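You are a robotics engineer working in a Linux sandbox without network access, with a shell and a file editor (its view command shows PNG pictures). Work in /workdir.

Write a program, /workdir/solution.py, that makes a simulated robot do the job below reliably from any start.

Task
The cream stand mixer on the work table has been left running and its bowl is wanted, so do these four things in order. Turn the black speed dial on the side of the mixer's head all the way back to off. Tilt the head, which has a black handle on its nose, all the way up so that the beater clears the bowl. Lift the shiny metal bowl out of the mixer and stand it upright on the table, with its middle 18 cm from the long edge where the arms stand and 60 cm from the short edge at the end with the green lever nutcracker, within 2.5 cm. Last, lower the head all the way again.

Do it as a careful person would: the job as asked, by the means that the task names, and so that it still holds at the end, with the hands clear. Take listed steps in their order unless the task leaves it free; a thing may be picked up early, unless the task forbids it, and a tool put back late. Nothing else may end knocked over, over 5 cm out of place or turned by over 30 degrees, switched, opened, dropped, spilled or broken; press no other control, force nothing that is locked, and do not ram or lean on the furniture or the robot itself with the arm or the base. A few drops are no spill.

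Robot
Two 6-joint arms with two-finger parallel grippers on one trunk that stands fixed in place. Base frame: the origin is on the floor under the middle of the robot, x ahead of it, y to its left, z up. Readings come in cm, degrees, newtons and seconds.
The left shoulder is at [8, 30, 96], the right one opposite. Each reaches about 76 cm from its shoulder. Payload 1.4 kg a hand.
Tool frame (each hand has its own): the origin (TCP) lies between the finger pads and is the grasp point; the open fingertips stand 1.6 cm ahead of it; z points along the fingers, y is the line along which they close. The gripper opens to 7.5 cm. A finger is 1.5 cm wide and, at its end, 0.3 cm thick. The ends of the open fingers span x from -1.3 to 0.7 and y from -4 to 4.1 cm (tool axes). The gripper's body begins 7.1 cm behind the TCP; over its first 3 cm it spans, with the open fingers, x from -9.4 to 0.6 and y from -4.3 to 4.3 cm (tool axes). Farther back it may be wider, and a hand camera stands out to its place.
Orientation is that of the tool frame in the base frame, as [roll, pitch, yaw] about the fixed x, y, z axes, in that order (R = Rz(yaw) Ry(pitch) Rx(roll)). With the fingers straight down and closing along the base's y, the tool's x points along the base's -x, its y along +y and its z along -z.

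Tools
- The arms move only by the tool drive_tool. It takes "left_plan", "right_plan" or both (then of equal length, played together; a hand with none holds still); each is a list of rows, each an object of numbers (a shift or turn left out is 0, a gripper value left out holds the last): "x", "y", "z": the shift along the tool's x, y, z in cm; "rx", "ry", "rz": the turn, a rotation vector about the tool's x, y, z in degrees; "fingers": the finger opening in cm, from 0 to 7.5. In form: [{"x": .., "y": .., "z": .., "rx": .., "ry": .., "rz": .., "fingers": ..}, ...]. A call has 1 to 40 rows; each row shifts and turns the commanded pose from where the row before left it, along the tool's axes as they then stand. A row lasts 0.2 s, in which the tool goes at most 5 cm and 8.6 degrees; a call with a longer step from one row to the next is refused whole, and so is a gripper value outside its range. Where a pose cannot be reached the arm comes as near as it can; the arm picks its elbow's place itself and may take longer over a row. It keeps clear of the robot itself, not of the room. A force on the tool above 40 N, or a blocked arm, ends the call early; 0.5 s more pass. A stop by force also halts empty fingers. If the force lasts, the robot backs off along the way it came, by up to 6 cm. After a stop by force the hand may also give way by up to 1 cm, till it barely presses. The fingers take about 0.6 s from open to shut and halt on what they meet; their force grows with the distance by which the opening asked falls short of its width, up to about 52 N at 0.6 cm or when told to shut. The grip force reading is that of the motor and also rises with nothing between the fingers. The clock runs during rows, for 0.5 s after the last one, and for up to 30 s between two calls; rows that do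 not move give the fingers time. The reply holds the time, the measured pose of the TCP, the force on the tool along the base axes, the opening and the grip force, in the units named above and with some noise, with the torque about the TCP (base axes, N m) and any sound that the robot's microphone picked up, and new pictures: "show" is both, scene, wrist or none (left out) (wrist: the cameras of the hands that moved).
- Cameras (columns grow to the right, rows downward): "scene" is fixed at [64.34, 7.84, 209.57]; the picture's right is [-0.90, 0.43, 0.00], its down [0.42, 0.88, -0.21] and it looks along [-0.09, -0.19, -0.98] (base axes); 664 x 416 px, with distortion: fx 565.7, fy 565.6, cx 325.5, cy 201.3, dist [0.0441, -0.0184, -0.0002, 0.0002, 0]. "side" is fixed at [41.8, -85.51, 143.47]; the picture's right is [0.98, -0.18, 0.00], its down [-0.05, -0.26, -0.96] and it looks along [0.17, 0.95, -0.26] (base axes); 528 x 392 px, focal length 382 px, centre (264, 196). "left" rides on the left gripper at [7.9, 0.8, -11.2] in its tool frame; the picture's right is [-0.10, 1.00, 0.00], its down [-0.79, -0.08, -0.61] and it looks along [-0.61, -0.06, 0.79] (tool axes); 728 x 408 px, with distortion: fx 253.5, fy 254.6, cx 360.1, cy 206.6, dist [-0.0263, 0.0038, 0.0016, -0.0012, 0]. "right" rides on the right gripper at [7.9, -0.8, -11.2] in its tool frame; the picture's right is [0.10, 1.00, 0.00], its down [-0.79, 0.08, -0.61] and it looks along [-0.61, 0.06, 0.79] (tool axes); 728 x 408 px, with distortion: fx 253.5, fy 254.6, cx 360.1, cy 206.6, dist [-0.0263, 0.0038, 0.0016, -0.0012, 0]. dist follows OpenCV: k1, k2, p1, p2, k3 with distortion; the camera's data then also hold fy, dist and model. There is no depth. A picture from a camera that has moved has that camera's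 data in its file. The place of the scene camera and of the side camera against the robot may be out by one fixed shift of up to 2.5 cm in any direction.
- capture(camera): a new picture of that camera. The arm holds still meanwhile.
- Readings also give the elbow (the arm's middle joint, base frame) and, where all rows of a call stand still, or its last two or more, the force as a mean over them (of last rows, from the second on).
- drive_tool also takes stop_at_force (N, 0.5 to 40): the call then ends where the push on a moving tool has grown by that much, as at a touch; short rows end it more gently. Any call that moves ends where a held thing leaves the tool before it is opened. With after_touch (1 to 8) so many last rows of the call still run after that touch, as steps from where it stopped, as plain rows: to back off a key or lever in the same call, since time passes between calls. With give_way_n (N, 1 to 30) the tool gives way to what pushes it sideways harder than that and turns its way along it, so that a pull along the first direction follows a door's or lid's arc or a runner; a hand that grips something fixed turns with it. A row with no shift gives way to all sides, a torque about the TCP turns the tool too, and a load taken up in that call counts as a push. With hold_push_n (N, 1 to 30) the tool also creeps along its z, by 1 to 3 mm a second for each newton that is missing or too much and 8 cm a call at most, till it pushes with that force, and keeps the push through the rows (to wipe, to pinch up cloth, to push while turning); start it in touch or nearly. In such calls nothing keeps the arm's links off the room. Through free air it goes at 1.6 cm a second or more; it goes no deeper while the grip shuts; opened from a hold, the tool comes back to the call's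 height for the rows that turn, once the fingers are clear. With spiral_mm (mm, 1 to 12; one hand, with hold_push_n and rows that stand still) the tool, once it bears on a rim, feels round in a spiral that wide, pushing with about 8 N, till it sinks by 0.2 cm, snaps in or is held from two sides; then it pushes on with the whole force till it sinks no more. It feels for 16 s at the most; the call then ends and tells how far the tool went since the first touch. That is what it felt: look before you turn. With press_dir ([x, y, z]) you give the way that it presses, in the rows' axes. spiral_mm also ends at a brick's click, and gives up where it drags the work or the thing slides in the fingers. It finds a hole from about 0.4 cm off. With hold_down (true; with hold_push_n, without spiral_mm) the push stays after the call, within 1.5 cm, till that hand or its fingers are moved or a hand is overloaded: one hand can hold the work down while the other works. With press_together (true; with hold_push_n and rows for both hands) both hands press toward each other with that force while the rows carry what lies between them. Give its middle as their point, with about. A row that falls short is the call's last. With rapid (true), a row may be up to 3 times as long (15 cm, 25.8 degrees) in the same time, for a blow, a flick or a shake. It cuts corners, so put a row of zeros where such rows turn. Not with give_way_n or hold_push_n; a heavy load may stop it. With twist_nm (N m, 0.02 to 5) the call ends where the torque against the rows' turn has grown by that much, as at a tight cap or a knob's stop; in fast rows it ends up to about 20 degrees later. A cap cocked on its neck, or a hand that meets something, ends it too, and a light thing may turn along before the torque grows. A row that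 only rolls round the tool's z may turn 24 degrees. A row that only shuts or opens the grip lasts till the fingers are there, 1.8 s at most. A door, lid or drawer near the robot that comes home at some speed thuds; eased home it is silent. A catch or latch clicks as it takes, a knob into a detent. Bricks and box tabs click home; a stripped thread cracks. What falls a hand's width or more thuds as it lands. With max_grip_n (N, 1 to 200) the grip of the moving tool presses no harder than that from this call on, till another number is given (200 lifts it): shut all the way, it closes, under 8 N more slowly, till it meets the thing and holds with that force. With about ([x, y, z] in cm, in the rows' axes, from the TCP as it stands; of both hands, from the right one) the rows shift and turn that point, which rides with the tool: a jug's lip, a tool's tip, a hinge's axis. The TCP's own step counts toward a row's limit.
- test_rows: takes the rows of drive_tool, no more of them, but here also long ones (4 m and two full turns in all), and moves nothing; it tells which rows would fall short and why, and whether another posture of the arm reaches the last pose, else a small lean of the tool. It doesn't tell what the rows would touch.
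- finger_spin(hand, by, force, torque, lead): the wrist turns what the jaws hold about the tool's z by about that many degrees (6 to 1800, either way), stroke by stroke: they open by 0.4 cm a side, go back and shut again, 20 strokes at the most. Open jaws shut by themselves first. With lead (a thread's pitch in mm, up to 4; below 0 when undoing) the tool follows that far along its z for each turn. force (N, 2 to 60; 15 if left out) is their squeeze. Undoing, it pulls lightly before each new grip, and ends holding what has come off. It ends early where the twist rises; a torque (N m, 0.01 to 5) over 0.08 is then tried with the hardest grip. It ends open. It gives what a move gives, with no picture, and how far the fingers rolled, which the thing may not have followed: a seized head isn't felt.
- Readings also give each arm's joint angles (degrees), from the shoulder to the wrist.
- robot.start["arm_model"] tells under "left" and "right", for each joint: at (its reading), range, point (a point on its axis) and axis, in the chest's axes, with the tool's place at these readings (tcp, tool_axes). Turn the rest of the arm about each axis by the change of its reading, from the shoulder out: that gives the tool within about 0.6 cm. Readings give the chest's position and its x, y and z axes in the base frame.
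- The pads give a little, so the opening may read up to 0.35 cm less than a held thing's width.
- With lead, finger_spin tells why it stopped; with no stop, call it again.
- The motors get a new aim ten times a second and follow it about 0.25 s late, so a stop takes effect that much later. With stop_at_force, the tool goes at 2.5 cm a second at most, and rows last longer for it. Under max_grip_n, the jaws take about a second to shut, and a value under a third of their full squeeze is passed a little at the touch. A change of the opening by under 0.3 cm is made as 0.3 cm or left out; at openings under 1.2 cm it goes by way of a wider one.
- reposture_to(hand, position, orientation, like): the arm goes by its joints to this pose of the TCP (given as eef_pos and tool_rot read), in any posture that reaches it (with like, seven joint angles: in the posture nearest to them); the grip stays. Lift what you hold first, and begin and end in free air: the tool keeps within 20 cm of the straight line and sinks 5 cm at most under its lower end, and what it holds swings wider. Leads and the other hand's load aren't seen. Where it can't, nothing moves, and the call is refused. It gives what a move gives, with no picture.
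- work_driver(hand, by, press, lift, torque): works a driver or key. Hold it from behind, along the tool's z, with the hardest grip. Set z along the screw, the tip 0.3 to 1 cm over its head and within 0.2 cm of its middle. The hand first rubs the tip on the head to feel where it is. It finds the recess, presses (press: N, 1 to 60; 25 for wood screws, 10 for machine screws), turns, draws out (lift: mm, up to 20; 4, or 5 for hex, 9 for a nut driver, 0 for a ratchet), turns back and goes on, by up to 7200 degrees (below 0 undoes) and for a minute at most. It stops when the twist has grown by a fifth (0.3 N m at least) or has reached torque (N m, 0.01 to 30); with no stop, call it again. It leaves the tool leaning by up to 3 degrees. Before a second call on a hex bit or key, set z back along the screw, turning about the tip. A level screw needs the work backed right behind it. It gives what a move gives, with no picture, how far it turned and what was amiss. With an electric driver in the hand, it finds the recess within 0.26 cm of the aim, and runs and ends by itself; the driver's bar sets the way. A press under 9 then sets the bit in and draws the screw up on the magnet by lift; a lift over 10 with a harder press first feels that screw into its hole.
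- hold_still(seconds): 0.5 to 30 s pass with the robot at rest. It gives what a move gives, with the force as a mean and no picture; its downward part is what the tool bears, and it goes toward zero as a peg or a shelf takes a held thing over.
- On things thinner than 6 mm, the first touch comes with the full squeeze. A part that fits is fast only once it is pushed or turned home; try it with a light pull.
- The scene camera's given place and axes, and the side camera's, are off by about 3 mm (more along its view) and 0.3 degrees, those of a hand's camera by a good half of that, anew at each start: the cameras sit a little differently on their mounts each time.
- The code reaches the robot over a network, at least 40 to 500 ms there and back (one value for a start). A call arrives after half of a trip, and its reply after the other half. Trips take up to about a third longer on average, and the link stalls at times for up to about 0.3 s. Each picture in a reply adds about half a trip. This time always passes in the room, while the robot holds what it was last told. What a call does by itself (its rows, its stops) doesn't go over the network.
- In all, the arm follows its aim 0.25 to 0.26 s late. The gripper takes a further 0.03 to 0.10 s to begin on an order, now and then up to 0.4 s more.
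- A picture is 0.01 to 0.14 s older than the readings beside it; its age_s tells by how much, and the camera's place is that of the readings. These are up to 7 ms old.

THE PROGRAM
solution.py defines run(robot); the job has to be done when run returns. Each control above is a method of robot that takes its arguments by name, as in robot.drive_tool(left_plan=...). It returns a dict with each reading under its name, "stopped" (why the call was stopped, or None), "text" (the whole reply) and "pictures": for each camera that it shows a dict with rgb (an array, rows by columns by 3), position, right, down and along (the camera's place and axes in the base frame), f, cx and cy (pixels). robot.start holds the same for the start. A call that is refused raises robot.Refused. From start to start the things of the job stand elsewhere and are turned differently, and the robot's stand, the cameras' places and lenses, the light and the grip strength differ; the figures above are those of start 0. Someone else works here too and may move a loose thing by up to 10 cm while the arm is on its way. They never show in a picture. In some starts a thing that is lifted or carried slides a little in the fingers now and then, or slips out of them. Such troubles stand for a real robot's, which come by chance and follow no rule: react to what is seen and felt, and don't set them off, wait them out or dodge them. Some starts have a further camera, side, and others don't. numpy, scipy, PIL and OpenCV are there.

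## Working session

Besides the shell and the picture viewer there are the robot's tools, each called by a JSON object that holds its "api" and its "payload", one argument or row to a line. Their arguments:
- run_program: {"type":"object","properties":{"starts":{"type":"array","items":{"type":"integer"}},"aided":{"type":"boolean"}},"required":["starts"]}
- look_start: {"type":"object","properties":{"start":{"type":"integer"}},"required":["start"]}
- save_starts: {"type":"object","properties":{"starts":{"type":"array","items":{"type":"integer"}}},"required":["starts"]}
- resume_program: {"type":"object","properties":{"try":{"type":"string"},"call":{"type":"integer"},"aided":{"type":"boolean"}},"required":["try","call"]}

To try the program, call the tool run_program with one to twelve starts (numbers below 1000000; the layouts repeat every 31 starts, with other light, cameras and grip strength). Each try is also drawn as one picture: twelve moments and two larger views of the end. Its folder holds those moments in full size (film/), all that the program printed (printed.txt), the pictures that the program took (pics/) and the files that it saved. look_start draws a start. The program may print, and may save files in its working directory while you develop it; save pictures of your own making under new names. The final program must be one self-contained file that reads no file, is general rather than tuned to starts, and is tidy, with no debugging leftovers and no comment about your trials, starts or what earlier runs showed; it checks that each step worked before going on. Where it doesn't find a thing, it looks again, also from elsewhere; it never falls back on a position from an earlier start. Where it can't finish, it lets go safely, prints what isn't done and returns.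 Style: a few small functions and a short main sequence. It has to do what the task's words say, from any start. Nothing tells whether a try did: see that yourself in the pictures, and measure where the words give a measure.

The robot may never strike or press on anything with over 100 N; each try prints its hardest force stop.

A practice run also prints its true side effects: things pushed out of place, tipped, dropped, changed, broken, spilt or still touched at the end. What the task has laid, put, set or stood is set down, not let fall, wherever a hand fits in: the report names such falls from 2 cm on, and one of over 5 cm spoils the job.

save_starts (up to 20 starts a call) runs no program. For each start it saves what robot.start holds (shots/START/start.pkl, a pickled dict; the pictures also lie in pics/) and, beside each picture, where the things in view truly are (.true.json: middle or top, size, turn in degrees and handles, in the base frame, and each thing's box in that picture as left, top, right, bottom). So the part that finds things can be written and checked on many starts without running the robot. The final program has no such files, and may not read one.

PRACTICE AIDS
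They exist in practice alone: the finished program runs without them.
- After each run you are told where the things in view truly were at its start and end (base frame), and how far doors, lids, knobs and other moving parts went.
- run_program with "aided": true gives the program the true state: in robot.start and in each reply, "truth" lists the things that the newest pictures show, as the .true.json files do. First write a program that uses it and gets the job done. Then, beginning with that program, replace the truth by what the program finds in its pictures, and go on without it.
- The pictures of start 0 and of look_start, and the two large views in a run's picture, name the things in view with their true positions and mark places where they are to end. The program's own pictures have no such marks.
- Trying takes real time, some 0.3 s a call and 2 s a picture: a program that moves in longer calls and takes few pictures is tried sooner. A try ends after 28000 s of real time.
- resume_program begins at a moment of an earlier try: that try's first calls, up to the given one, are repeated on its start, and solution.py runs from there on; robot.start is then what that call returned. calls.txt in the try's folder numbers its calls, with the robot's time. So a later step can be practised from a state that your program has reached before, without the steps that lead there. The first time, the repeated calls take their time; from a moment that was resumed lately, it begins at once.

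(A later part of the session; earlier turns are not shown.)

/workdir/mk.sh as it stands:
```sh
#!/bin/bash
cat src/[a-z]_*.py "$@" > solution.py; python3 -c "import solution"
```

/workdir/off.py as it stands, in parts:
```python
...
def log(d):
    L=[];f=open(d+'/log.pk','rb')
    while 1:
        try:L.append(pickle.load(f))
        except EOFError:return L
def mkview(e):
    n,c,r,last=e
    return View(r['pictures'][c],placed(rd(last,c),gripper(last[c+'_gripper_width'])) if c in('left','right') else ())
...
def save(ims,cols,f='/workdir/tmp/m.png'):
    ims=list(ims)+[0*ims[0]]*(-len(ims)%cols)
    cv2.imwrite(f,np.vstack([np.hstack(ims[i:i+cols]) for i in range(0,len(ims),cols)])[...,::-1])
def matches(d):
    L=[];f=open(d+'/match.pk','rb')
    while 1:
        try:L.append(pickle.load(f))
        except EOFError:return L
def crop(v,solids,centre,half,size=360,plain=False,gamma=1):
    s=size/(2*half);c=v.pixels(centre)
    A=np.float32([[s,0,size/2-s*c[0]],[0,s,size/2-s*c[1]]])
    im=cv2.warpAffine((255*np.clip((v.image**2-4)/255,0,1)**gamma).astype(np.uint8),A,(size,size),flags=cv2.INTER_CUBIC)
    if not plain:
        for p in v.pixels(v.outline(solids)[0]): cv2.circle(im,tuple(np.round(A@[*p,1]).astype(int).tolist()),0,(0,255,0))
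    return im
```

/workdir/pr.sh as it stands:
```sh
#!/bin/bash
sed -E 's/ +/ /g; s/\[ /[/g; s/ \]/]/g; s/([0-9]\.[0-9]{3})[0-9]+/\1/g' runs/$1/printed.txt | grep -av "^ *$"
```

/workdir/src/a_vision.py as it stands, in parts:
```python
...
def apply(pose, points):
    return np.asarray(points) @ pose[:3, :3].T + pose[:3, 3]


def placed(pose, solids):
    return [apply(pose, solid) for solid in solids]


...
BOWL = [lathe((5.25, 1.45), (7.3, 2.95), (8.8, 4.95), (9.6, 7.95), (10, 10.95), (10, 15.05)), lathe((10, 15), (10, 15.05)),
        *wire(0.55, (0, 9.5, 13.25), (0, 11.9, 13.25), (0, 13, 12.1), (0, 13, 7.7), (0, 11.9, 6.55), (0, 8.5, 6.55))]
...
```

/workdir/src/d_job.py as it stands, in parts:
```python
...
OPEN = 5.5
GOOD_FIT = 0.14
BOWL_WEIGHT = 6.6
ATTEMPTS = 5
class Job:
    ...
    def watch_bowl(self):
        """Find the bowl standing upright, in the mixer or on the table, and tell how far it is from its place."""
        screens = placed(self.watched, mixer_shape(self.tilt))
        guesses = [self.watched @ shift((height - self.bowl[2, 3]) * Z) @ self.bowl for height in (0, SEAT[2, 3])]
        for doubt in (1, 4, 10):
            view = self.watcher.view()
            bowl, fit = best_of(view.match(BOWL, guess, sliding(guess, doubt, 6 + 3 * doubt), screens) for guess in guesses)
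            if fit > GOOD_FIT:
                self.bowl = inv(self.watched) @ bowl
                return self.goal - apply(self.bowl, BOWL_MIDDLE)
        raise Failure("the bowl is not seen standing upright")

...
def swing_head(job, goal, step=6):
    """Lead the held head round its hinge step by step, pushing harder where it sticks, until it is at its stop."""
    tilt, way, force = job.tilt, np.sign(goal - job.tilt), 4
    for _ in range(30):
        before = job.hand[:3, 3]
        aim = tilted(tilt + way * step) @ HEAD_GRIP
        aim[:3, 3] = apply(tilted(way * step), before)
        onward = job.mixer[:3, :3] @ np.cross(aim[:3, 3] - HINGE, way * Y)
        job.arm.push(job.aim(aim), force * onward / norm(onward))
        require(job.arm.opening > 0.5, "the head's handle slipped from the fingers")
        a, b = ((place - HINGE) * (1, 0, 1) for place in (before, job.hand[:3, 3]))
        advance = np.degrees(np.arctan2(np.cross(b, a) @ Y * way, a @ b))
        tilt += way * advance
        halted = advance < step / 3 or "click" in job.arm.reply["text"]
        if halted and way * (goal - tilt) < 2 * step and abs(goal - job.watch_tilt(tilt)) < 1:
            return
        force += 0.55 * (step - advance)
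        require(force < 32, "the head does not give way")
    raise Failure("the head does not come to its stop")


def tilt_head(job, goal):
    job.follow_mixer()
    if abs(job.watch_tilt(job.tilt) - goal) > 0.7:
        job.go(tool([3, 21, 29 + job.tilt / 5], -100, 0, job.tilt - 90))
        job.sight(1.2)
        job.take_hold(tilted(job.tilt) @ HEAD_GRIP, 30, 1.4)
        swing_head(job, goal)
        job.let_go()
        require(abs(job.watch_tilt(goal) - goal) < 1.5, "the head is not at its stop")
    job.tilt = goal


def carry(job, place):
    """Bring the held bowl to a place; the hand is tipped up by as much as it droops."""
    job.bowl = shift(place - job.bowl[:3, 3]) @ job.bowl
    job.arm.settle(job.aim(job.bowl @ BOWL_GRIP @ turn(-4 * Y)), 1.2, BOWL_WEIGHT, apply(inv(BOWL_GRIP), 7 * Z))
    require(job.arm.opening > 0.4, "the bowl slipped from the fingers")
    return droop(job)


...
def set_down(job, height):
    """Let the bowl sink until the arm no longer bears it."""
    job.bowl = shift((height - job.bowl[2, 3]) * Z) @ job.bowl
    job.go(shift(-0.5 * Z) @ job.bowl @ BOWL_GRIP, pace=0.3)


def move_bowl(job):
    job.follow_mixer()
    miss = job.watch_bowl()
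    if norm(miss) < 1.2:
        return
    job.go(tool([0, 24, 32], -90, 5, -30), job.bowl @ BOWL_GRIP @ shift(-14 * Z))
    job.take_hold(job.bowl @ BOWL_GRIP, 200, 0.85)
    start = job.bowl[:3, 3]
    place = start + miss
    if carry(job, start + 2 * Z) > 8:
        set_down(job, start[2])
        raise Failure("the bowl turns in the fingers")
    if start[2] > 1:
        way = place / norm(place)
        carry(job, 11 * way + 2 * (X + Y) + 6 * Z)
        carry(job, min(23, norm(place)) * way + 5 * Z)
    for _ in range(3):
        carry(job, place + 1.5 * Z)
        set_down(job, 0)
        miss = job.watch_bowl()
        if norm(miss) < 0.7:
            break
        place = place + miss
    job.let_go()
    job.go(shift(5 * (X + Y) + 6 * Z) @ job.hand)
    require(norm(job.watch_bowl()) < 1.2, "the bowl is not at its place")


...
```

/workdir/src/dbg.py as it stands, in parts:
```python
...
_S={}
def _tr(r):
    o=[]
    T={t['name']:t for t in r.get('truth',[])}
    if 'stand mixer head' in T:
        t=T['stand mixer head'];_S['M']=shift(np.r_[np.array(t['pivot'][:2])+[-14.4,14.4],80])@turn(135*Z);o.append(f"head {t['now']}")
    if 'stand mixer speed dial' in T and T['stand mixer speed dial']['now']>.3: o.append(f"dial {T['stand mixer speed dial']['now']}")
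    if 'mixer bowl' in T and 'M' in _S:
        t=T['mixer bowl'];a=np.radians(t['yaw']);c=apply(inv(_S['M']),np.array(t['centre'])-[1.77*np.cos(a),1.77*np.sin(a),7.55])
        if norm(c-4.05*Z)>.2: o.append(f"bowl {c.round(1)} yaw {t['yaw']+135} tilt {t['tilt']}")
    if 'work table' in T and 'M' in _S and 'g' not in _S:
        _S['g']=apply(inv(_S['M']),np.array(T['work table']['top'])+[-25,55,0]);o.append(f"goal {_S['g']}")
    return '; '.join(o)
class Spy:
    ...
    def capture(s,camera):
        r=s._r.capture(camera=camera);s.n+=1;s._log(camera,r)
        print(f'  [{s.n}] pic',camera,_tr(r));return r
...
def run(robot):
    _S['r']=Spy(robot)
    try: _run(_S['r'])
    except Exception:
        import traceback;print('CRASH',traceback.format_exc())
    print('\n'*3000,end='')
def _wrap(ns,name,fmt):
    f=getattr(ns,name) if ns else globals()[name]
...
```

{"api": "run_program", "payload": {
  "starts": [21,8,18,3],
  "aided": true
}}

```text
start 21: the program ran to its end; ended at 219 s after 114 calls; force stops 0; side effects: none; picture: runs/014_start21/film.png
truly, at the start (base frame, cm): stand mixer speed dial middle [69.9, -37.9, 108.8], turned to 60.0 degrees (shut 0.0, open 120.0); stand mixer head middle [69.8, -27.4, 108.6], turned to -0.0 degrees (shut 0.0, open 50.0); mixer bowl middle [62.8, -23.0, 91.6], turned -135.0 degrees; work table top [90.0, -40.0, 80.0], turned -90.0 degrees; stand mixer beater middle [64.1, -21.8, 93.1], turned to 2952.6 degrees (shut 0.0, open 180.0); stand mixer middle [69.0, -26.7, 91.2], turned -135.0 degrees; daisy head middle [80.5, 12.8, 80.7], turned -50.0 degrees
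truly, at the end (base frame, cm): stand mixer speed dial middle [69.9, -37.9, 108.8], turned to 0.0 degrees (shut 0.0, open 120.0); stand mixer head middle [69.8, -27.5, 108.6], turned to 0.2 degrees (shut 0.0, open 50.0); mixer bowl middle [63.8, 15.6, 87.5], turned -140.0 degrees; work table top [90.0, -40.0, 80.0], turned -90.0 degrees; stand mixer beater middle [64.0, -21.7, 93.2], turned to 19254.0 degrees (shut 0.0, open 180.0); stand mixer middle [69.0, -26.7, 91.2], turned -135.0 degrees
truly, parts that move: stand mixer speed dial turns from 0 (shut) to 120 (open) degrees: 60 at the start, -0 to 60.4 on the way, 0 at the end; stand mixer head turns from 0 (shut) to 50 (open) degrees: -0 at the start, -0 to 50 on the way, 0.2 at the end; stand mixer beater turns from 0 (shut) to 180 (open) degrees: 2952.6 at the start, 2952.6 to 19254 on the way, 19254 at the end; typewriter Z key slides from 0 (shut) to 12 (open) mm: -0 at the start, -0 to -0 on the way, -0 at the end; typewriter X key slides from 0 (shut) to 12 (open) mm: -0 at the start, -0 to -0 on the way, -0 at the end; typewriter A key slides from 0 (shut) to 12 (open) mm: -0 at the start, -0 to -0 on the way, -0 at the end; typewriter S key slides from 0 (shut) to 12 (open) mm: -0 at the start, -0 to -0 on the way, -0 at the end; typewriter C key slides from 0 (shut) to 12 (open) mm: -0 at the start, -0 to -0 on the way, -0 at the end

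start 8: the program ran to its end; ended at 240 s after 118 calls; force stops 0; side effects: none; picture: runs/014_start8/film.png
truly, at the start (base frame, cm): stand mixer speed dial middle [74.9, -34.6, 108.8], turned to 60.0 degrees (shut 0.0, open 120.0); stand mixer head middle [74.8, -24.1, 108.6], turned to -0.0 degrees (shut 0.0, open 50.0); mixer bowl middle [67.8, -19.7, 91.6], turned -135.0 degrees; work table top [95.0, -35.0, 80.0], turned -90.0 degrees; stand mixer beater middle [69.1, -18.5, 93.1], turned to 2952.6 degrees (shut 0.0, open 180.0); stand mixer middle [74.0, -23.4, 91.2], turned -135.0 degrees
truly, at the end (base frame, cm): stand mixer speed dial middle [74.9, -34.6, 108.8], turned to 0.0 degrees (shut 0.0, open 120.0); stand mixer head middle [74.8, -24.1, 108.6], turned to -0.0 degrees (shut 0.0, open 50.0); mixer bowl middle [69.4, 19.4, 87.5], turned -134.0 degrees; work table top [95.0, -35.0, 80.0], turned -90.0 degrees; stand mixer beater middle [69.1, -18.4, 93.1], turned to 21414.0 degrees (shut 0.0, open 180.0); stand mixer middle [74.0, -23.4, 91.2], turned -135.0 degrees
truly, parts that move: stand mixer speed dial turns from 0 (shut) to 120 (open) degrees: 60 at the start, -0 to 60 on the way, 0 at the end; stand mixer head turns from 0 (shut) to 50 (open) degrees: -0 at the start, -0 to 50 on the way, -0 at the end; stand mixer beater turns from 0 (shut) to 180 (open) degrees: 2952.6 at the start, 2952.6 to 21414 on the way, 21414 at the end; typewriter Z key slides from 0 (shut) to 12 (open) mm: -0 at the start, -0 to -0 on the way, -0 at the end; typewriter X key slides from 0 (shut) to 12 (open) mm: -0 at the start, -0 to -0 on the way, -0 at the end; typewriter A key slides from 0 (shut) to 12 (open) mm: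 -0 at the start, -0 to -0 on the way, -0 at the end; typewriter C key slides from 0 (shut) to 12 (open) mm: -0 at the start, -0 to -0 on the way, -0 at the end; typewriter S key slides from 0 (shut) to 12 (open) mm: -0 at the start, -0 to -0 on the way, -0 at the end

start 18: the program ran to its end; ended at 235 s after 115 calls; force stops 0; side effects: none; picture: runs/014_start18/film.png
truly, at the start (base frame, cm): stand mixer speed dial middle [73.4, -31.2, 108.8], turned to 60.0 degrees (shut 0.0, open 120.0); stand mixer head middle [73.3, -20.7, 108.6], turned to -0.0 degrees (shut 0.0, open 50.0); mixer bowl middle [66.3, -16.3, 91.6], turned -135.0 degrees; work table top [90.0, -40.0, 80.0], turned -90.0 degrees; stand mixer beater middle [67.6, -15.1, 93.1], turned to 2952.6 degrees (shut 0.0, open 180.0); stand mixer middle [72.5, -20.0, 91.2], turned -135.0 degrees
truly, at the end (base frame, cm): stand mixer speed dial middle [73.4, -31.2, 108.8], turned to 0.0 degrees (shut 0.0, open 120.0); stand mixer head middle [73.3, -20.7, 108.6], turned to -0.0 degrees (shut 0.0, open 50.0); mixer bowl middle [64.5, 13.8, 87.5], turned -131.0 degrees; work table top [90.0, -40.0, 80.0], turned -90.0 degrees; stand mixer beater middle [67.6, -15.1, 93.1], turned to 19470.0 degrees (shut 0.0, open 180.0); stand mixer middle [72.5, -20.0, 91.2], turned -135.0 degrees
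truly, parts that move: stand mixer speed dial turns from 0 (shut) to 120 (open) degrees: 60 at the start, -0 to 60 on the way, 0 at the end; stand mixer head turns from 0 (shut) to 50 (open) degrees: -0 at the start, -0 to 50 on the way, -0 at the end; stand mixer beater turns from 0 (shut) to 180 (open) degrees: 2952.6 at the start, 2952.6 to 19470 on the way, 19470 at the end; typewriter Z key slides from 0 (shut) to 12 (open) mm: -0 at the start, -0 to -0 on the way, -0 at the end; typewriter A key slides from 0 (shut) to 12 (open) mm: -0 at the start, -0 to -0 on the way, -0 at the end; typewriter X key slides from 0 (shut) to 12 (open) mm: -0 at the start, -0 to -0 on the way, -0 at the end; typewriter Q key slides from 0 (shut) to 12 (open) mm: -0 at the start, -0 to -0 on the way, -0 at the end; typewriter S key slides from 0 (shut) to 12 (open) mm: -0 at the start, -0 to -0 on the way, -0 at the end

start 3: the program ran to its end; ended at 224 s after 109 calls; force stops 0; side effects: none; picture: runs/014_start3/film.png
truly, at the start (base frame, cm): stand mixer speed dial middle [69.9, -29.8, 108.8], turned to 60.0 degrees (shut 0.0, open 120.0); stand mixer head middle [69.8, -19.3, 108.6], turned to -0.0 degrees (shut 0.0, open 50.0); mixer bowl middle [62.8, -14.9, 91.6], turned -135.0 degrees; stand mixer beater middle [64.1, -13.7, 93.1], turned to 2952.6 degrees (shut 0.0, open 180.0); stand mixer middle [69.0, -18.6, 91.2], turned -135.0 degrees; daisy head middle [80.5, 20.9, 80.7], turned -50.0 degrees; daisy head middle [84.0, 27.4, 80.7], turned -90.0 degrees
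truly, at the end (base frame, cm): stand mixer speed dial middle [69.9, -29.8, 108.8], turned to 0.0 degrees (shut 0.0, open 120.0); stand mixer head middle [69.8, -19.3, 108.6], turned to -0.0 degrees (shut 0.0, open 50.0); mixer bowl middle [64.8, 19.3, 87.5], turned -134.0 degrees; stand mixer beater middle [64.1, -13.6, 93.1], turned to 19995.6 degrees (shut 0.0, open 180.0); stand mixer middle [69.0, -18.6, 91.2], turned -135.0 degrees
truly, parts that move: stand mixer speed dial turns from 0 (shut) to 120 (open) degrees: 60 at the start, -0 to 60.2 on the way, 0 at the end; stand mixer head turns from 0 (shut) to 50 (open) degrees: -0 at the start, -0 to 50 on the way, -0 at the end; stand mixer beater turns from 0 (shut) to 180 (open) degrees: 2952.6 at the start, 2952.6 to 19995.6 on the way, 19995.6 at the end; typewriter Z key slides from 0 (shut) to 12 (open) mm: -0 at the start, -0 to -0 on the way, -0 at the end; typewriter A key slides from 0 (shut) to 12 (open) mm: -0 at the start, -0 to -0 on the way, -0 at the end; typewriter X key slides from 0 (shut) to 12 (open) mm: -0 at the start, -0 to -0 on the way, -0 at the end; typewriter S key slides from 0 (shut) to 12 (open) mm: -0 at the start, -0 to -0 on the way, -0 at the end; typewriter C key slides from 0 (shut) to 12 (open) mm: -0 at the start, -0 to -0 on the way, -0 at the end
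```

```bash
cd /workdir && ./pr.sh 014_start21 | sed -n '/Done: tilt/,$p' | cut -c1-150 | grep -av "pic right\|match 22\|match 15" ; for s in 8 18 3; do echo == $s; ./pr.sh 014_start$s | grep -a "DROOP\|WATCH\|TAKE\|Trouble\|pic right.*bowl\|READ\|goal\|GOAL" | uniq -f 2 | cut -c1-120; done
```

```text
Done: tilt the head up
 [56] pic scene head 50.0; bowl [0.2 -0. 4.] yaw 0.0 tilt 0
 [57] pic left head 50.0; bowl [0.2 -0. 4.] yaw 0.0 tilt 0
 match 7 [58.9 -22. 78.8] d [-3.8 0.1 0.] [-0. 0. -3.6] fit 0.092
 match 7 [63.1 -22.7 82.8] d [0.4 -0.5 -0.] [-0. 0. -1.2] fit 0.236
WATCH_BOWL [-0.6 0.1 4.1] -1.2 miss [26.2 -28. -4.1]
 [58] r 109 at [47.6 -38.8 100.1] err [-0.1 0. 0.3] [0 -1 0] F [0 -1 2] w 5.42 q [-30 14 101 32 27 -50] 
 [59] r 110 at [49.7 -36.9 99.] err [-0.1 0.1 0.3] [0 -1 0] F [-5 3 -1] w 5.42 q [-26 15 103 23 30 -43] 
 [61] r 114 at [53.1 -32.4 95.8] err [-0. -0.2 0.6] [0 -1 0] F [-1 0 2] w 5.42 q [-17 18 108 5 38 -32] 
 [63] r 116 at [54.9 -31. 94.4] err [-0.5 -0. 0.] [0 0 0] F [-5 2 0] w 5.42 q [-15 22 106 1 39 -30] 
 [65] r 118 at [56.2 -29.8 93.6] err [-0.5 -0.1 0.] [0 0 0] F [-5 0 0] w 5.42 q [-13 25 105 -1 41 -28] 
 [66] r 119 at [56.5 -29.7 93.9] err [-0.4 -0.1 0.1] [0 0 0] F [-4 0 0] w 5.42 q [-13 25 105 -2 41 -28] 
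 [67] r 121 at [56.5 -29.7 93.8] err [-0.4 -0. 0.] [0 0 0] F [-5 0 1] w 0.8 q [-13 25 105 -2 41 -27] 
TAKE_HOLD [-0.05 -0.02 0.05] [-0. -0. -0.] 0.8 56.7
 [68] r 123 at [56.2 -29.9 96.] err [-1.2 -0.5 -5.9] [0 11 -4] F [7 -1 -8] w 0.78 q [-14 22 107 -6 39 -24] 
 match 7 [65.3 -21.2 86.6] d [0.4 0.6 0.2] [0.9 0.7 -0.1] fit 0.222
DROOP -0.1 asked [-0.6 0.1 6.1] felt [-0.8 0.5 6.2]
 [70] r 127 at [53.3 -18.3 95.9] err [-1.8 -0.8 -6.9] [-2 14 -2] F [6 0 -6] w 0.78 q [3 14 119 -19 53 -13] 
 match 7 [62.1 -9.5 86.5] d [0.2 0.5 0.2] [0.5 1.7 0.7] fit 0.206
DROOP 1.0 asked [9.4 -6.1 6.] felt [9.6 -5.8 6.1]
 [72] r 131 at [57. -6.2 94.6] err [-2.3 -1.3 -7.8] [-5 14 -1] F [-7 -3 -5] w 0.78 q [19 28 105 -21 68 -6] 
 match 7 [65.8 2.4 85.1] d [0.1 0.4 0.1] [-0.2 1.9 0.5] fit 0.219
DROOP 1.6 asked [15.5 -17. 5.] felt [15.4 -17. 4.8]
 [74] r 136 at [57.4 8.6 91.2] err [-2.1 -1.8 -8.7] [-9 12 0] F [-12 -9 -5] w 0.78 q [35 45 85 -20 83 0] 
 match 7 [66.2 17.2 81.7] d [0.1 0.3 0.1] [-0. 2.1 0.4] fit 0.196
DROOP 1.6 asked [25.5 -27.9 1.5] felt [25.6 -27.8 1.4]
 [76] r 140 at [57.5 8.5 90.3] err [-0.1 -0.1 1.] [1 -1 0] F [-7 -5 1] w 0.78 q [35 46 83 -16 83 0] 
 [77] pic left head 50.0; bowl [25.7 -28.1 -0.] yaw -1.0 tilt 0
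 match 7 [66.3 15.1 79.2] d [0.6 -0.5 -0.] [-0. 0. -3.7] fit 0.169
 match 7 [64.1 12.5 83.3] d [-1.6 -3. -0.] [-0. 0.1 -8.5] fit 0.046
WATCH_BOWL [24.7 -28. 0.] -4.9 miss [0.8 0.1 -0.]
 [78] r 148 at [56.1 9.4 91.2] err [-1.8 -1.7 -10.8] [-11 14 0] F [4 2 -9] w 0.78 q [38 44 87 -20 89 2] 
 match 7 [65.4 17.4 81.6] d [0.1 0.4 0.1] [0.4 2.4 0.5] fit 0.194
DROOP 1.7 asked [26.3 -27.8 1.5] felt [26.3 -27.3 1.3]
 [80] r 154 at [56.4 9.6 90.3] err [-0. -0. 1.1] [1 -1 0] F [-5 -4 2] w 0.78 q [38 46 84 -17 89 2] 
 [81] pic left head 50.0; bowl [26.6 -28.1 0.] yaw -5.0 tilt 0
 match 7 [65.5 15.9 79.2] d [0.4 -0.1 -0.] [0. -0. 1.3] fit 0.171
 match 7 [64.2 12.6 83.3] d [-1. -3.4 -0.] [-0.1 0.1 -10.4] fit 0.05
WATCH_BOWL [25.9 -28. 0.] -3.7 miss [-0.4 0.1 -0.]
 [82] r 159 at [56.4 9.7 90.4] err [-0.1 0.1 0.1] [0 0 0] F [-1 -1 0] w 0.78 q [38 45 84 -17 89 2] 
 [83] r 161 at [56.4 9.6 90.4] err [-0.1 0. 0.] [0 0 0] F [1 0 0] w 5.44 q [38 45 84 -17 89 2] 
 [84] r 162 at [49.2 3.8 93.4] err [-0.1 0.1 -0.7] [0 1 0] F [5 5 0] w 5.44 q [38 24 111 -22 89 2] 
 [85] r 163 at [42.4 4. 99.2] err [0.3 0.2 -0.2] [0 -1 0] F [5 3 0] w 5.44 q [44 9 117 -13 95 5] 
 [86] pic left head 50.0; bowl [26.6 -28. -0.] yaw -5.0 tilt 0
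 match 7 [65.5 15.7 79.2] d [0. -0.2 -0.] [-0. 0. -1.4] fit 0.209
 match 7 [66.4 11.8 83.2] d [0.9 -4.1 -0.1] [0. -0. 0.1] fit 0.046
WATCH_BOWL [25.7 -27.9 0.] -5.1 miss [-0.3 -0. -0.]
Done: stand the bowl on the table
 [87] pic scene head 50.0; bowl [26.6 -28. -0.] yaw -5.0 tilt 0
 [88] pic left head 50.0; bowl [26.6 -28. -0.] yaw -5.0 tilt 0
 match 13 [55.8 -14.9 103.] d [0.1 -0.1 0.2] [0.2 0.2 0.] fit 0.236
WATCH_TILT 50.0
 [89] r 179 at [47. -33.9 118.2] err [-0.4 0.2 -0.4] [1 1 0] F [0 0 0] w 5.44 q [-23 -15 117 -10 34 -38] 
 [91] r 182 at [58.4 -33.6 128.3] err [-0.5 -0.1 0.2] [0 -1 0] F [-7 0 -4] w 5.44 q [-16 10 82 -14 42 -26] 
 [93] r 185 at [63.3 -29.9 128.6] err [-0.5 -0.1 0.3] [0 0 0] F [1 -2 3] w 5.44 q [-9 19 69 -10 49 -27] 
 [95] r 187 at [65.4 -28.3 129.] err [-0.5 -0.1 0.3] [0 -1 0] F [-10 0 -6] w 5.44 q [-6 24 61 -7 53 -28] 
 [97] r 189 at [67. -27.6 129.] err [-0.4 -0.3 0.1] [0 -1 0] F [-4 0 -2] w 5.44 q [-6 28 56 -7 53 -28] 
 [98] r 190 at [67. -27.4 129.4] err [-0.4 -0.3 0.4] [0 -1 -1] F [0 0 0] w 5.44 q [-6 29 54 -6 53 -27] 
 [99] r 193 at [67. -27.1 129.2] err [-0.5 -0. 0.2] [-1 0 0] F [-3 -1 1] w 1.72 q [-5 29 54 -6 52 -28] 
TAKE_HOLD [-0.2 0.26 0.09] [-1. -0. -0.] 1.72 27.2
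 [100] r 194 at [65. -25. 127.4] err [-0. -1.6 1.8] [-2 -5 -2] F [4 -4 5] w 1.68 q [-3 21 72 -17 52 -34] 
 [101] r 196 at [63.1 -23.2 125.2] err [-0.2 -1.4 2.1] [-2 -5 -1] F [5 -4 5] w 1.66 q [-1 16 86 -27 54 -41] 
 [102] r 196 at [61.4 -21.5 122.6] err [-0.2 -1.1 2.2] [-2 -5 -1] F [4 -4 6] w 1.68 q [2 13 97 -36 54 -47] 
 [103] r 198 at [59.9 -20. 119.8] err [-0.3 -0.8 2.1] [-2 -5 0] F [1 -3 3] w 1.68 q [4 11 107 -46 55 -53] 
 [104] r 198 at [58.5 -18.8 116.6] err [-0.4 -0.6 1.8] [-1 -4 0] F [1 -3 4] w 1.7 q [6 12 116 -54 56 -60] 
 [105] r 200 at [57.4 -17.8 113.1] err [-0.3 -0.3 1.2] [-2 -2 0] F [0 0 2] w 1.72 q [7 14 123 -65 56 -66] 
 [106] r 201 at [56.6 -17. 108.8] err [-0.3 -0. -0.1] [-2 -1 0] F [-4 -2 1] w 1.72 q [8 20 128 -75 55 -74] heard: click
 [107] pic left head 0.7; bowl [26.6 -28. -0.] yaw -5.0 tilt 0
 match 13 [62.4 -21.9 79.] d [-0.1 -0. -0.] [-0. -0. -0.] fit 0.365
WATCH_TILT 0.6
 [108] r 203 at [56.6 -17. 108.6] err [-0. -0. -0.2] [-1 0 0] F [0 0 1] w 1.68 q [8 20 128 -75 55 -75] 
 [109] r 204 at [56.5 -17. 108.9] err [-0.1 -0. 0.] [0 0 0] F [0 0 2] w 5.48 q [8 20 128 -76 55 -74] 
 [110] r 206 at [49.8 -23.5 106.] err [0.2 0.2 -0.5] [0 0 0] F [3 2 -1] w 5.48 q [-3 13 147 -88 45 -71] 
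 [111] pic left head 0.2; bowl [26.6 -28. -0.] yaw -5.0 tilt 0
 match 13 [62.5 -22.1 78.8] d [-0.2 0. 0.1] [0.2 0.2 0.] fit 0.393
WATCH_TILT 0.2
Done: lower the head
 [112] pic scene head 0.2; bowl [26.6 -28. -0.] yaw -5.0 tilt 0
 [113] pic left head 0.2; bowl [26.6 -28. -0.] yaw -5.0 tilt 0
 match 7 [65.5 15.7 79.2] d [0. -0. -0.] [0. -0. 0.] fit 0.201
 match 7 [66.4 11.6 83.2] d [0.9 -4. -0.1] [0. -0. 0.3] fit 0.051
WATCH_BOWL [25.7 -27.8 0.] -4.9 miss [-0.2 -0.1 -0.]
Done: check that the bowl is still in its place
 [114] r 219 at [42. -35.6 111.3] err [-0. 0.1 -0.6] [1 0 0] F [1 0 -4] w 5.48 q [-30 -22 148 -39 26 -83] 
Done: take the hand away
== 8
start head -0.0; dial 60.0; goal [26.59 -27.86 0.]
FIND_GOAL [26.34 -28.23 0.]
READ_DIAL 57 0.889
TAKE_HOLD [0.43 0.22 -0.] [-0. -0. 1.] 3.06 16.7
READ_DIAL 3 0.807
WATCH_TILT 0.0
TAKE_HOLD [-0.08 0.36 -0.01] [-1. -0. -0.] 1.73 27.0
WATCH_TILT 50.0
WATCH_BOWL [-0.5 0.1 4.] -0.3 miss [26.9 -29. -4.]
TAKE_HOLD [-0.1 0.02 -0.18] [0. 0. 0.] 0.81 54.4
 [70] pic right head 49.7; bowl [0.4 -0. 6.] yaw 0.0 tilt 3
DROOP 1.0 asked [-0.5 0.1 6.] felt [-0.1 0.8 5.8]
 [72] pic right head 49.7; bowl [10.4 -6.4 6.2] yaw 0.0 tilt 3
DROOP 1.5 asked [9.4 -6.1 6.] felt [9.9 -5.7 5.9]
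 [74] pic right head 49.7; bowl [16.5 -17.4 4.8] yaw 0.0 tilt 2
DROOP 1.7 asked [15.5 -17. 5.] felt [15.9 -16.9 4.7]
 [76] pic right head 49.7; bowl [27.5 -29.1 1.2] yaw 1.0 tilt 2
DROOP 1.2 asked [26.5 -28.9 1.5] felt [26.7 -28.6 1.4]
WATCH_BOWL [27.5 -29.3 -0.] -0.1 miss [-1.1 0.4 0.]
 [80] pic right head 49.7; bowl [26.5 -28.4 0.5] yaw 1.0 tilt 2
DROOP 1.7 asked [25.4 -28.5 1.5] felt [25.6 -27.9 0.8]
WATCH_BOWL [26.7 -28.9 -0.] 1.5 miss [-0.2 0. 0.]
WATCH_BOWL [26.7 -28.8 -0.] 1.5 miss [-0.3 -0.1 0.]
WATCH_TILT 49.9
 [91] pic right head 49.7; bowl [26.6 -28.8 -0.] yaw 1.0 tilt 0
TAKE_HOLD [0.05 0.14 -0.15] [3. -2. -2.] 1.66 25.7
WATCH_TILT 0.0
WATCH_BOWL [26.8 -28.8 -0.] 1.8 miss [-0.3 -0.1 0.]
== 18
start head -0.0; dial 60.0; goal [23.12 -19.45 0.]
FIND_GOAL [22.67 -19.16 -0.]
READ_DIAL 57 0.878
TAKE_HOLD [-0.01 -0.03 -0.] [0. -0. -0.] 3.15 15.7
READ_DIAL -3 0.807
WATCH_TILT 0.0
TAKE_HOLD [-0.08 0.11 -0.07] [0. 0. -1.] 1.64 26.4
WATCH_TILT 50.0
WATCH_BOWL [-0.7 0. 4.1] -1.5 miss [23.4 -20. -4.1]
TAKE_HOLD [-0.17 -0.01 0.05] [-0. -0. -0.] 0.8 54.0
 [67] pic right head 50.0; bowl [0.2 0.3 5.9] yaw -1.0 tilt 2
DROOP 1.1 asked [-0.7 0. 6.1] felt [-0.4 0.6 5.7]
 [69] pic right head 50.0; bowl [11.6 -5. 6.2] yaw -1.0 tilt 3
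DROOP -0.3 asked [10.3 -5.3 6.] felt [10.8 -4.8 6.]
 [71] pic right head 50.0; bowl [18.2 -15.3 5.4] yaw -1.0 tilt 3
DROOP 2.2 asked [17.3 -15.2 5.] felt [17.4 -15.3 5.2]
 [73] pic right head 50.0; bowl [23.8 -19.9 1.] yaw 0.0 tilt 2
DROOP 2.3 asked [22.7 -19.9 1.5] felt [22.9 -19.5 1.]
WATCH_BOWL [23.9 -19.7 -0.] 2.5 miss [-1.1 -0.3 -0.]
 [77] pic right head 50.0; bowl [22.5 -20.1 0.9] yaw 3.0 tilt 2
DROOP 0.8 asked [21.6 -20.2 1.5] felt [21.6 -19.8 0.8]
Trouble: the bowl is not seen standing upright
WATCH_BOWL [22.7 -19.8 -0.] -4.2 miss [0.1 0. -0.]
WATCH_TILT 50.0
 [90] pic right head 50.0; bowl [22.8 -20. -0.] yaw 4.0 tilt 0
TAKE_HOLD [0.16 0.09 0.09] [-0. -1. -1.] 1.36 32.2
WATCH_TILT 0.0
WATCH_BOWL [22.6 -20. 0.] -4.4 miss [0. -0. -0.]
== 3
FIND_GOAL [22.9 -24.61 0.]
READ_DIAL 56 0.863
TAKE_HOLD [-0.18 0.15 0.05] [-1. 0. 0.] 3.17 16.5
READ_DIAL -2 0.800
WATCH_TILT 0.0
TAKE_HOLD [-0.03 0.46 -0.05] [-1. 0. -0.] 1.65 26.5
WATCH_TILT 50.0
WATCH_BOWL [-0.7 0.1 4.1] 0.7 miss [23.7 -25.4 -4.]
 [61] pic right head 50.0; goal [23.19 -24.47 0.]
TAKE_HOLD [-0.01 0.1 0.06] [-0. 0. -0.] 0.79 54.7
 [68] pic right head 50.0; bowl [-0.2 0.1 6.] yaw 1.0 tilt 2
DROOP 0.7 asked [-0.7 0.1 6.1] felt [-0.7 0.8 5.7]
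 [70] pic right head 50.0; bowl [9.6 -6.2 6.] yaw 1.0 tilt 2
DROOP 1.2 asked [9.4 -6.1 6.] felt [9.4 -5.8 6.1]
 [72] pic right head 50.0; bowl [15.3 -17.3 4.2] yaw 1.0 tilt 2
DROOP 0.7 asked [15.5 -17. 5.] felt [15.2 -17. 4.6]
 [74] pic right head 50.0; bowl [22.9 -25.6 0.5] yaw 1.0 tilt 1
DROOP 0.2 asked [23. -25.3 1.5] felt [22.7 -25.3 1.3]
WATCH_BOWL [22.8 -25.8 0.] 3.6 miss [0.2 0.5 0.]
WATCH_BOWL [22.8 -25.7 -0.] 1.2 miss [0.2 0.4 0.]
WATCH_TILT 50.0
 [85] pic right head 50.0; bowl [22.9 -25.6 -0.] yaw 1.0 tilt 0
TAKE_HOLD [0.02 0.3 0.04] [-1. -0. -1.] 1.68 26.4
WATCH_TILT 0.0
WATCH_BOWL [22.7 -25.8 -0.] 1.2 miss [0.1 0.3 0.]
```

```bash
cd /workdir && cat > t16.py <<'E'
from off import *
ims=[]
for d,ns in (('014_start21',(57,86)),('014_start18',(None,None))):
    L=log('runs/'+d);M=matches('runs/'+d)
    W=max([m for m in M if m[0]==6][1:],key=lambda m:m[6])[5]
    ns=sorted({m[0] for m in M if len(m[1])==7 and [e for e in L if e[0]==m[0]][0][1]=='left'})
    for n in (ns[0],ns[-2]):
        e=[e for e in L if e[0]==n][0];v=mkview(e)
        m=max([m for m in M if m[0]==n],key=lambda m:m[6])
        ims+=[crop(v,placed(m[5],BOWL),apply(m[5],[0,0,8]),85,600)]
save(ims,2)
E
python3 t16.py
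```

```text
(no output)
```

View /workdir/tmp/m.png

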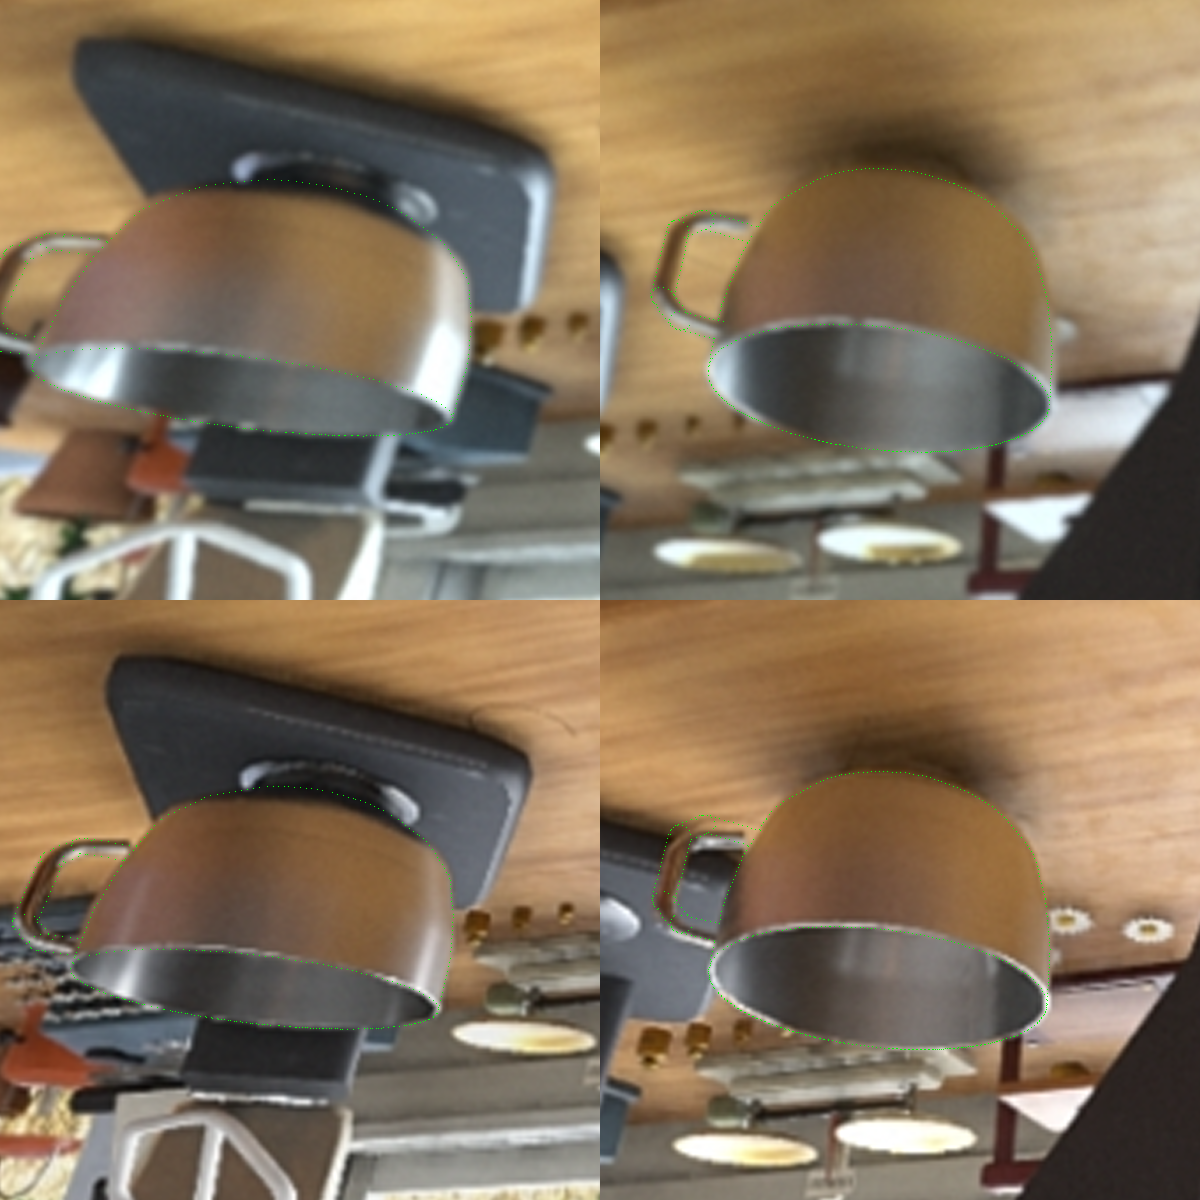

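```bash
cd /workdir && python3 - <<'E'
s=open('src/d_job.py').read()
s=s.replace('''        halted = advance < step / 3 or "click" in job.arm.reply["text"]
        if halted and way''','''        if advance < step / 3 and way''')
s=s.replace('''                self.bowl = inv(self.watched) @ bowl
''','''                if norm((bowl - self.watched @ self.bowl)[:3, 3]) > NEAR:
                    self.bowl = inv(self.watched) @ bowl
''')
s=s.replace("GOOD_FIT = 0.14\n","GOOD_FIT = 0.13\nNEAR = 1.1\n")
s=s.replace('''    for _ in range(3):
        carry(job, place + 1.5 * Z)
        set_down(job, 0)
        miss = job.watch_bowl()
        if norm(miss) < 0.7:
            break
        place = place + miss
''','''    carry(job, place + 1.8 * Z)
    set_down(job, 0)
''').replace("norm(miss) < 1.2","norm(miss) < NEAR").replace("norm(job.watch_bowl()) < 1.2","norm(job.watch_bowl()) < NEAR").replace("HEAD_GRIP, 30, 1.4)","HEAD_GRIP, 30, 1.5)")
open('src/d_job.py','w').write(s)
s=open('src/dbg.py').read()
s=s.replace("    print('\\n'*3000,end='')","""    r=robot.capture(camera='left');T={t['name']:t for t in r.get('truth',[])+robot.capture(camera='scene').get('truth',[])}
    if 'mixer bowl' in T:
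        t=T['mixer bowl'];a=np.radians(t['yaw']);c=np.array(t['centre'][:2]);g=_S.get('G',np.zeros(3))[:2]
        print('END',_tr(r),'ERR',round(norm(c-g),1),round(norm(c-[1.77*np.cos(a),1.77*np.sin(a)]-g),1))
    print('\\n'*3000,end='')""")
s=s.replace("        _S['g']=apply","        _S['G']=np.array(T['work table']['top'])+[-25,55,0];_S['g']=apply")
open('src/dbg.py','w').write(s)
E
./mk.sh src/dbg.py
cat > sm.py <<'E'
import sys,glob,re
for d in sorted(glob.glob(f'/workdir/runs/{sys.argv[1]}*'),key=lambda d:int(d.split('start')[1])):
    t=re.sub(r' +',' ',open(d+'/printed.txt',errors='ignore').read())
    f=lambda p:re.findall(p,t)
    fits=[float(x) for x in f(r'pic right.*\n match 22.*fit (\S+)')]
    print(d.split('/')[-1],'dial',[(int(a),round(float(b),2)) for a,b in f(r'READ_DIAL (\S+) (\S+)')],'grips',' '.join(f(r'TAKE_HOLD .*\] (\S+) \S+')),'N',f(r'TAKE_HOLD .*\] \S+ (\S+)')[2:3],'droop',' '.join(f(r'DROOP (\S+)')),'tilt',' '.join(f(r'WATCH_TILT (\S+)')),'minfit',min(fits or [0]),'bowlfit',' '.join(f(r'pic left.*\n match 7.*fit (\S+)')[1:]),'top',f(r'Done: tilt.*\n.*head ([\d.]+)'),'|',*f(r'END (.*)'))
    for l in f(r'(?:Trouble|Not done|CRASH|.*heard: (?!click)).*'): print('     ',l[:200])
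E
```

```text
(no output)
```

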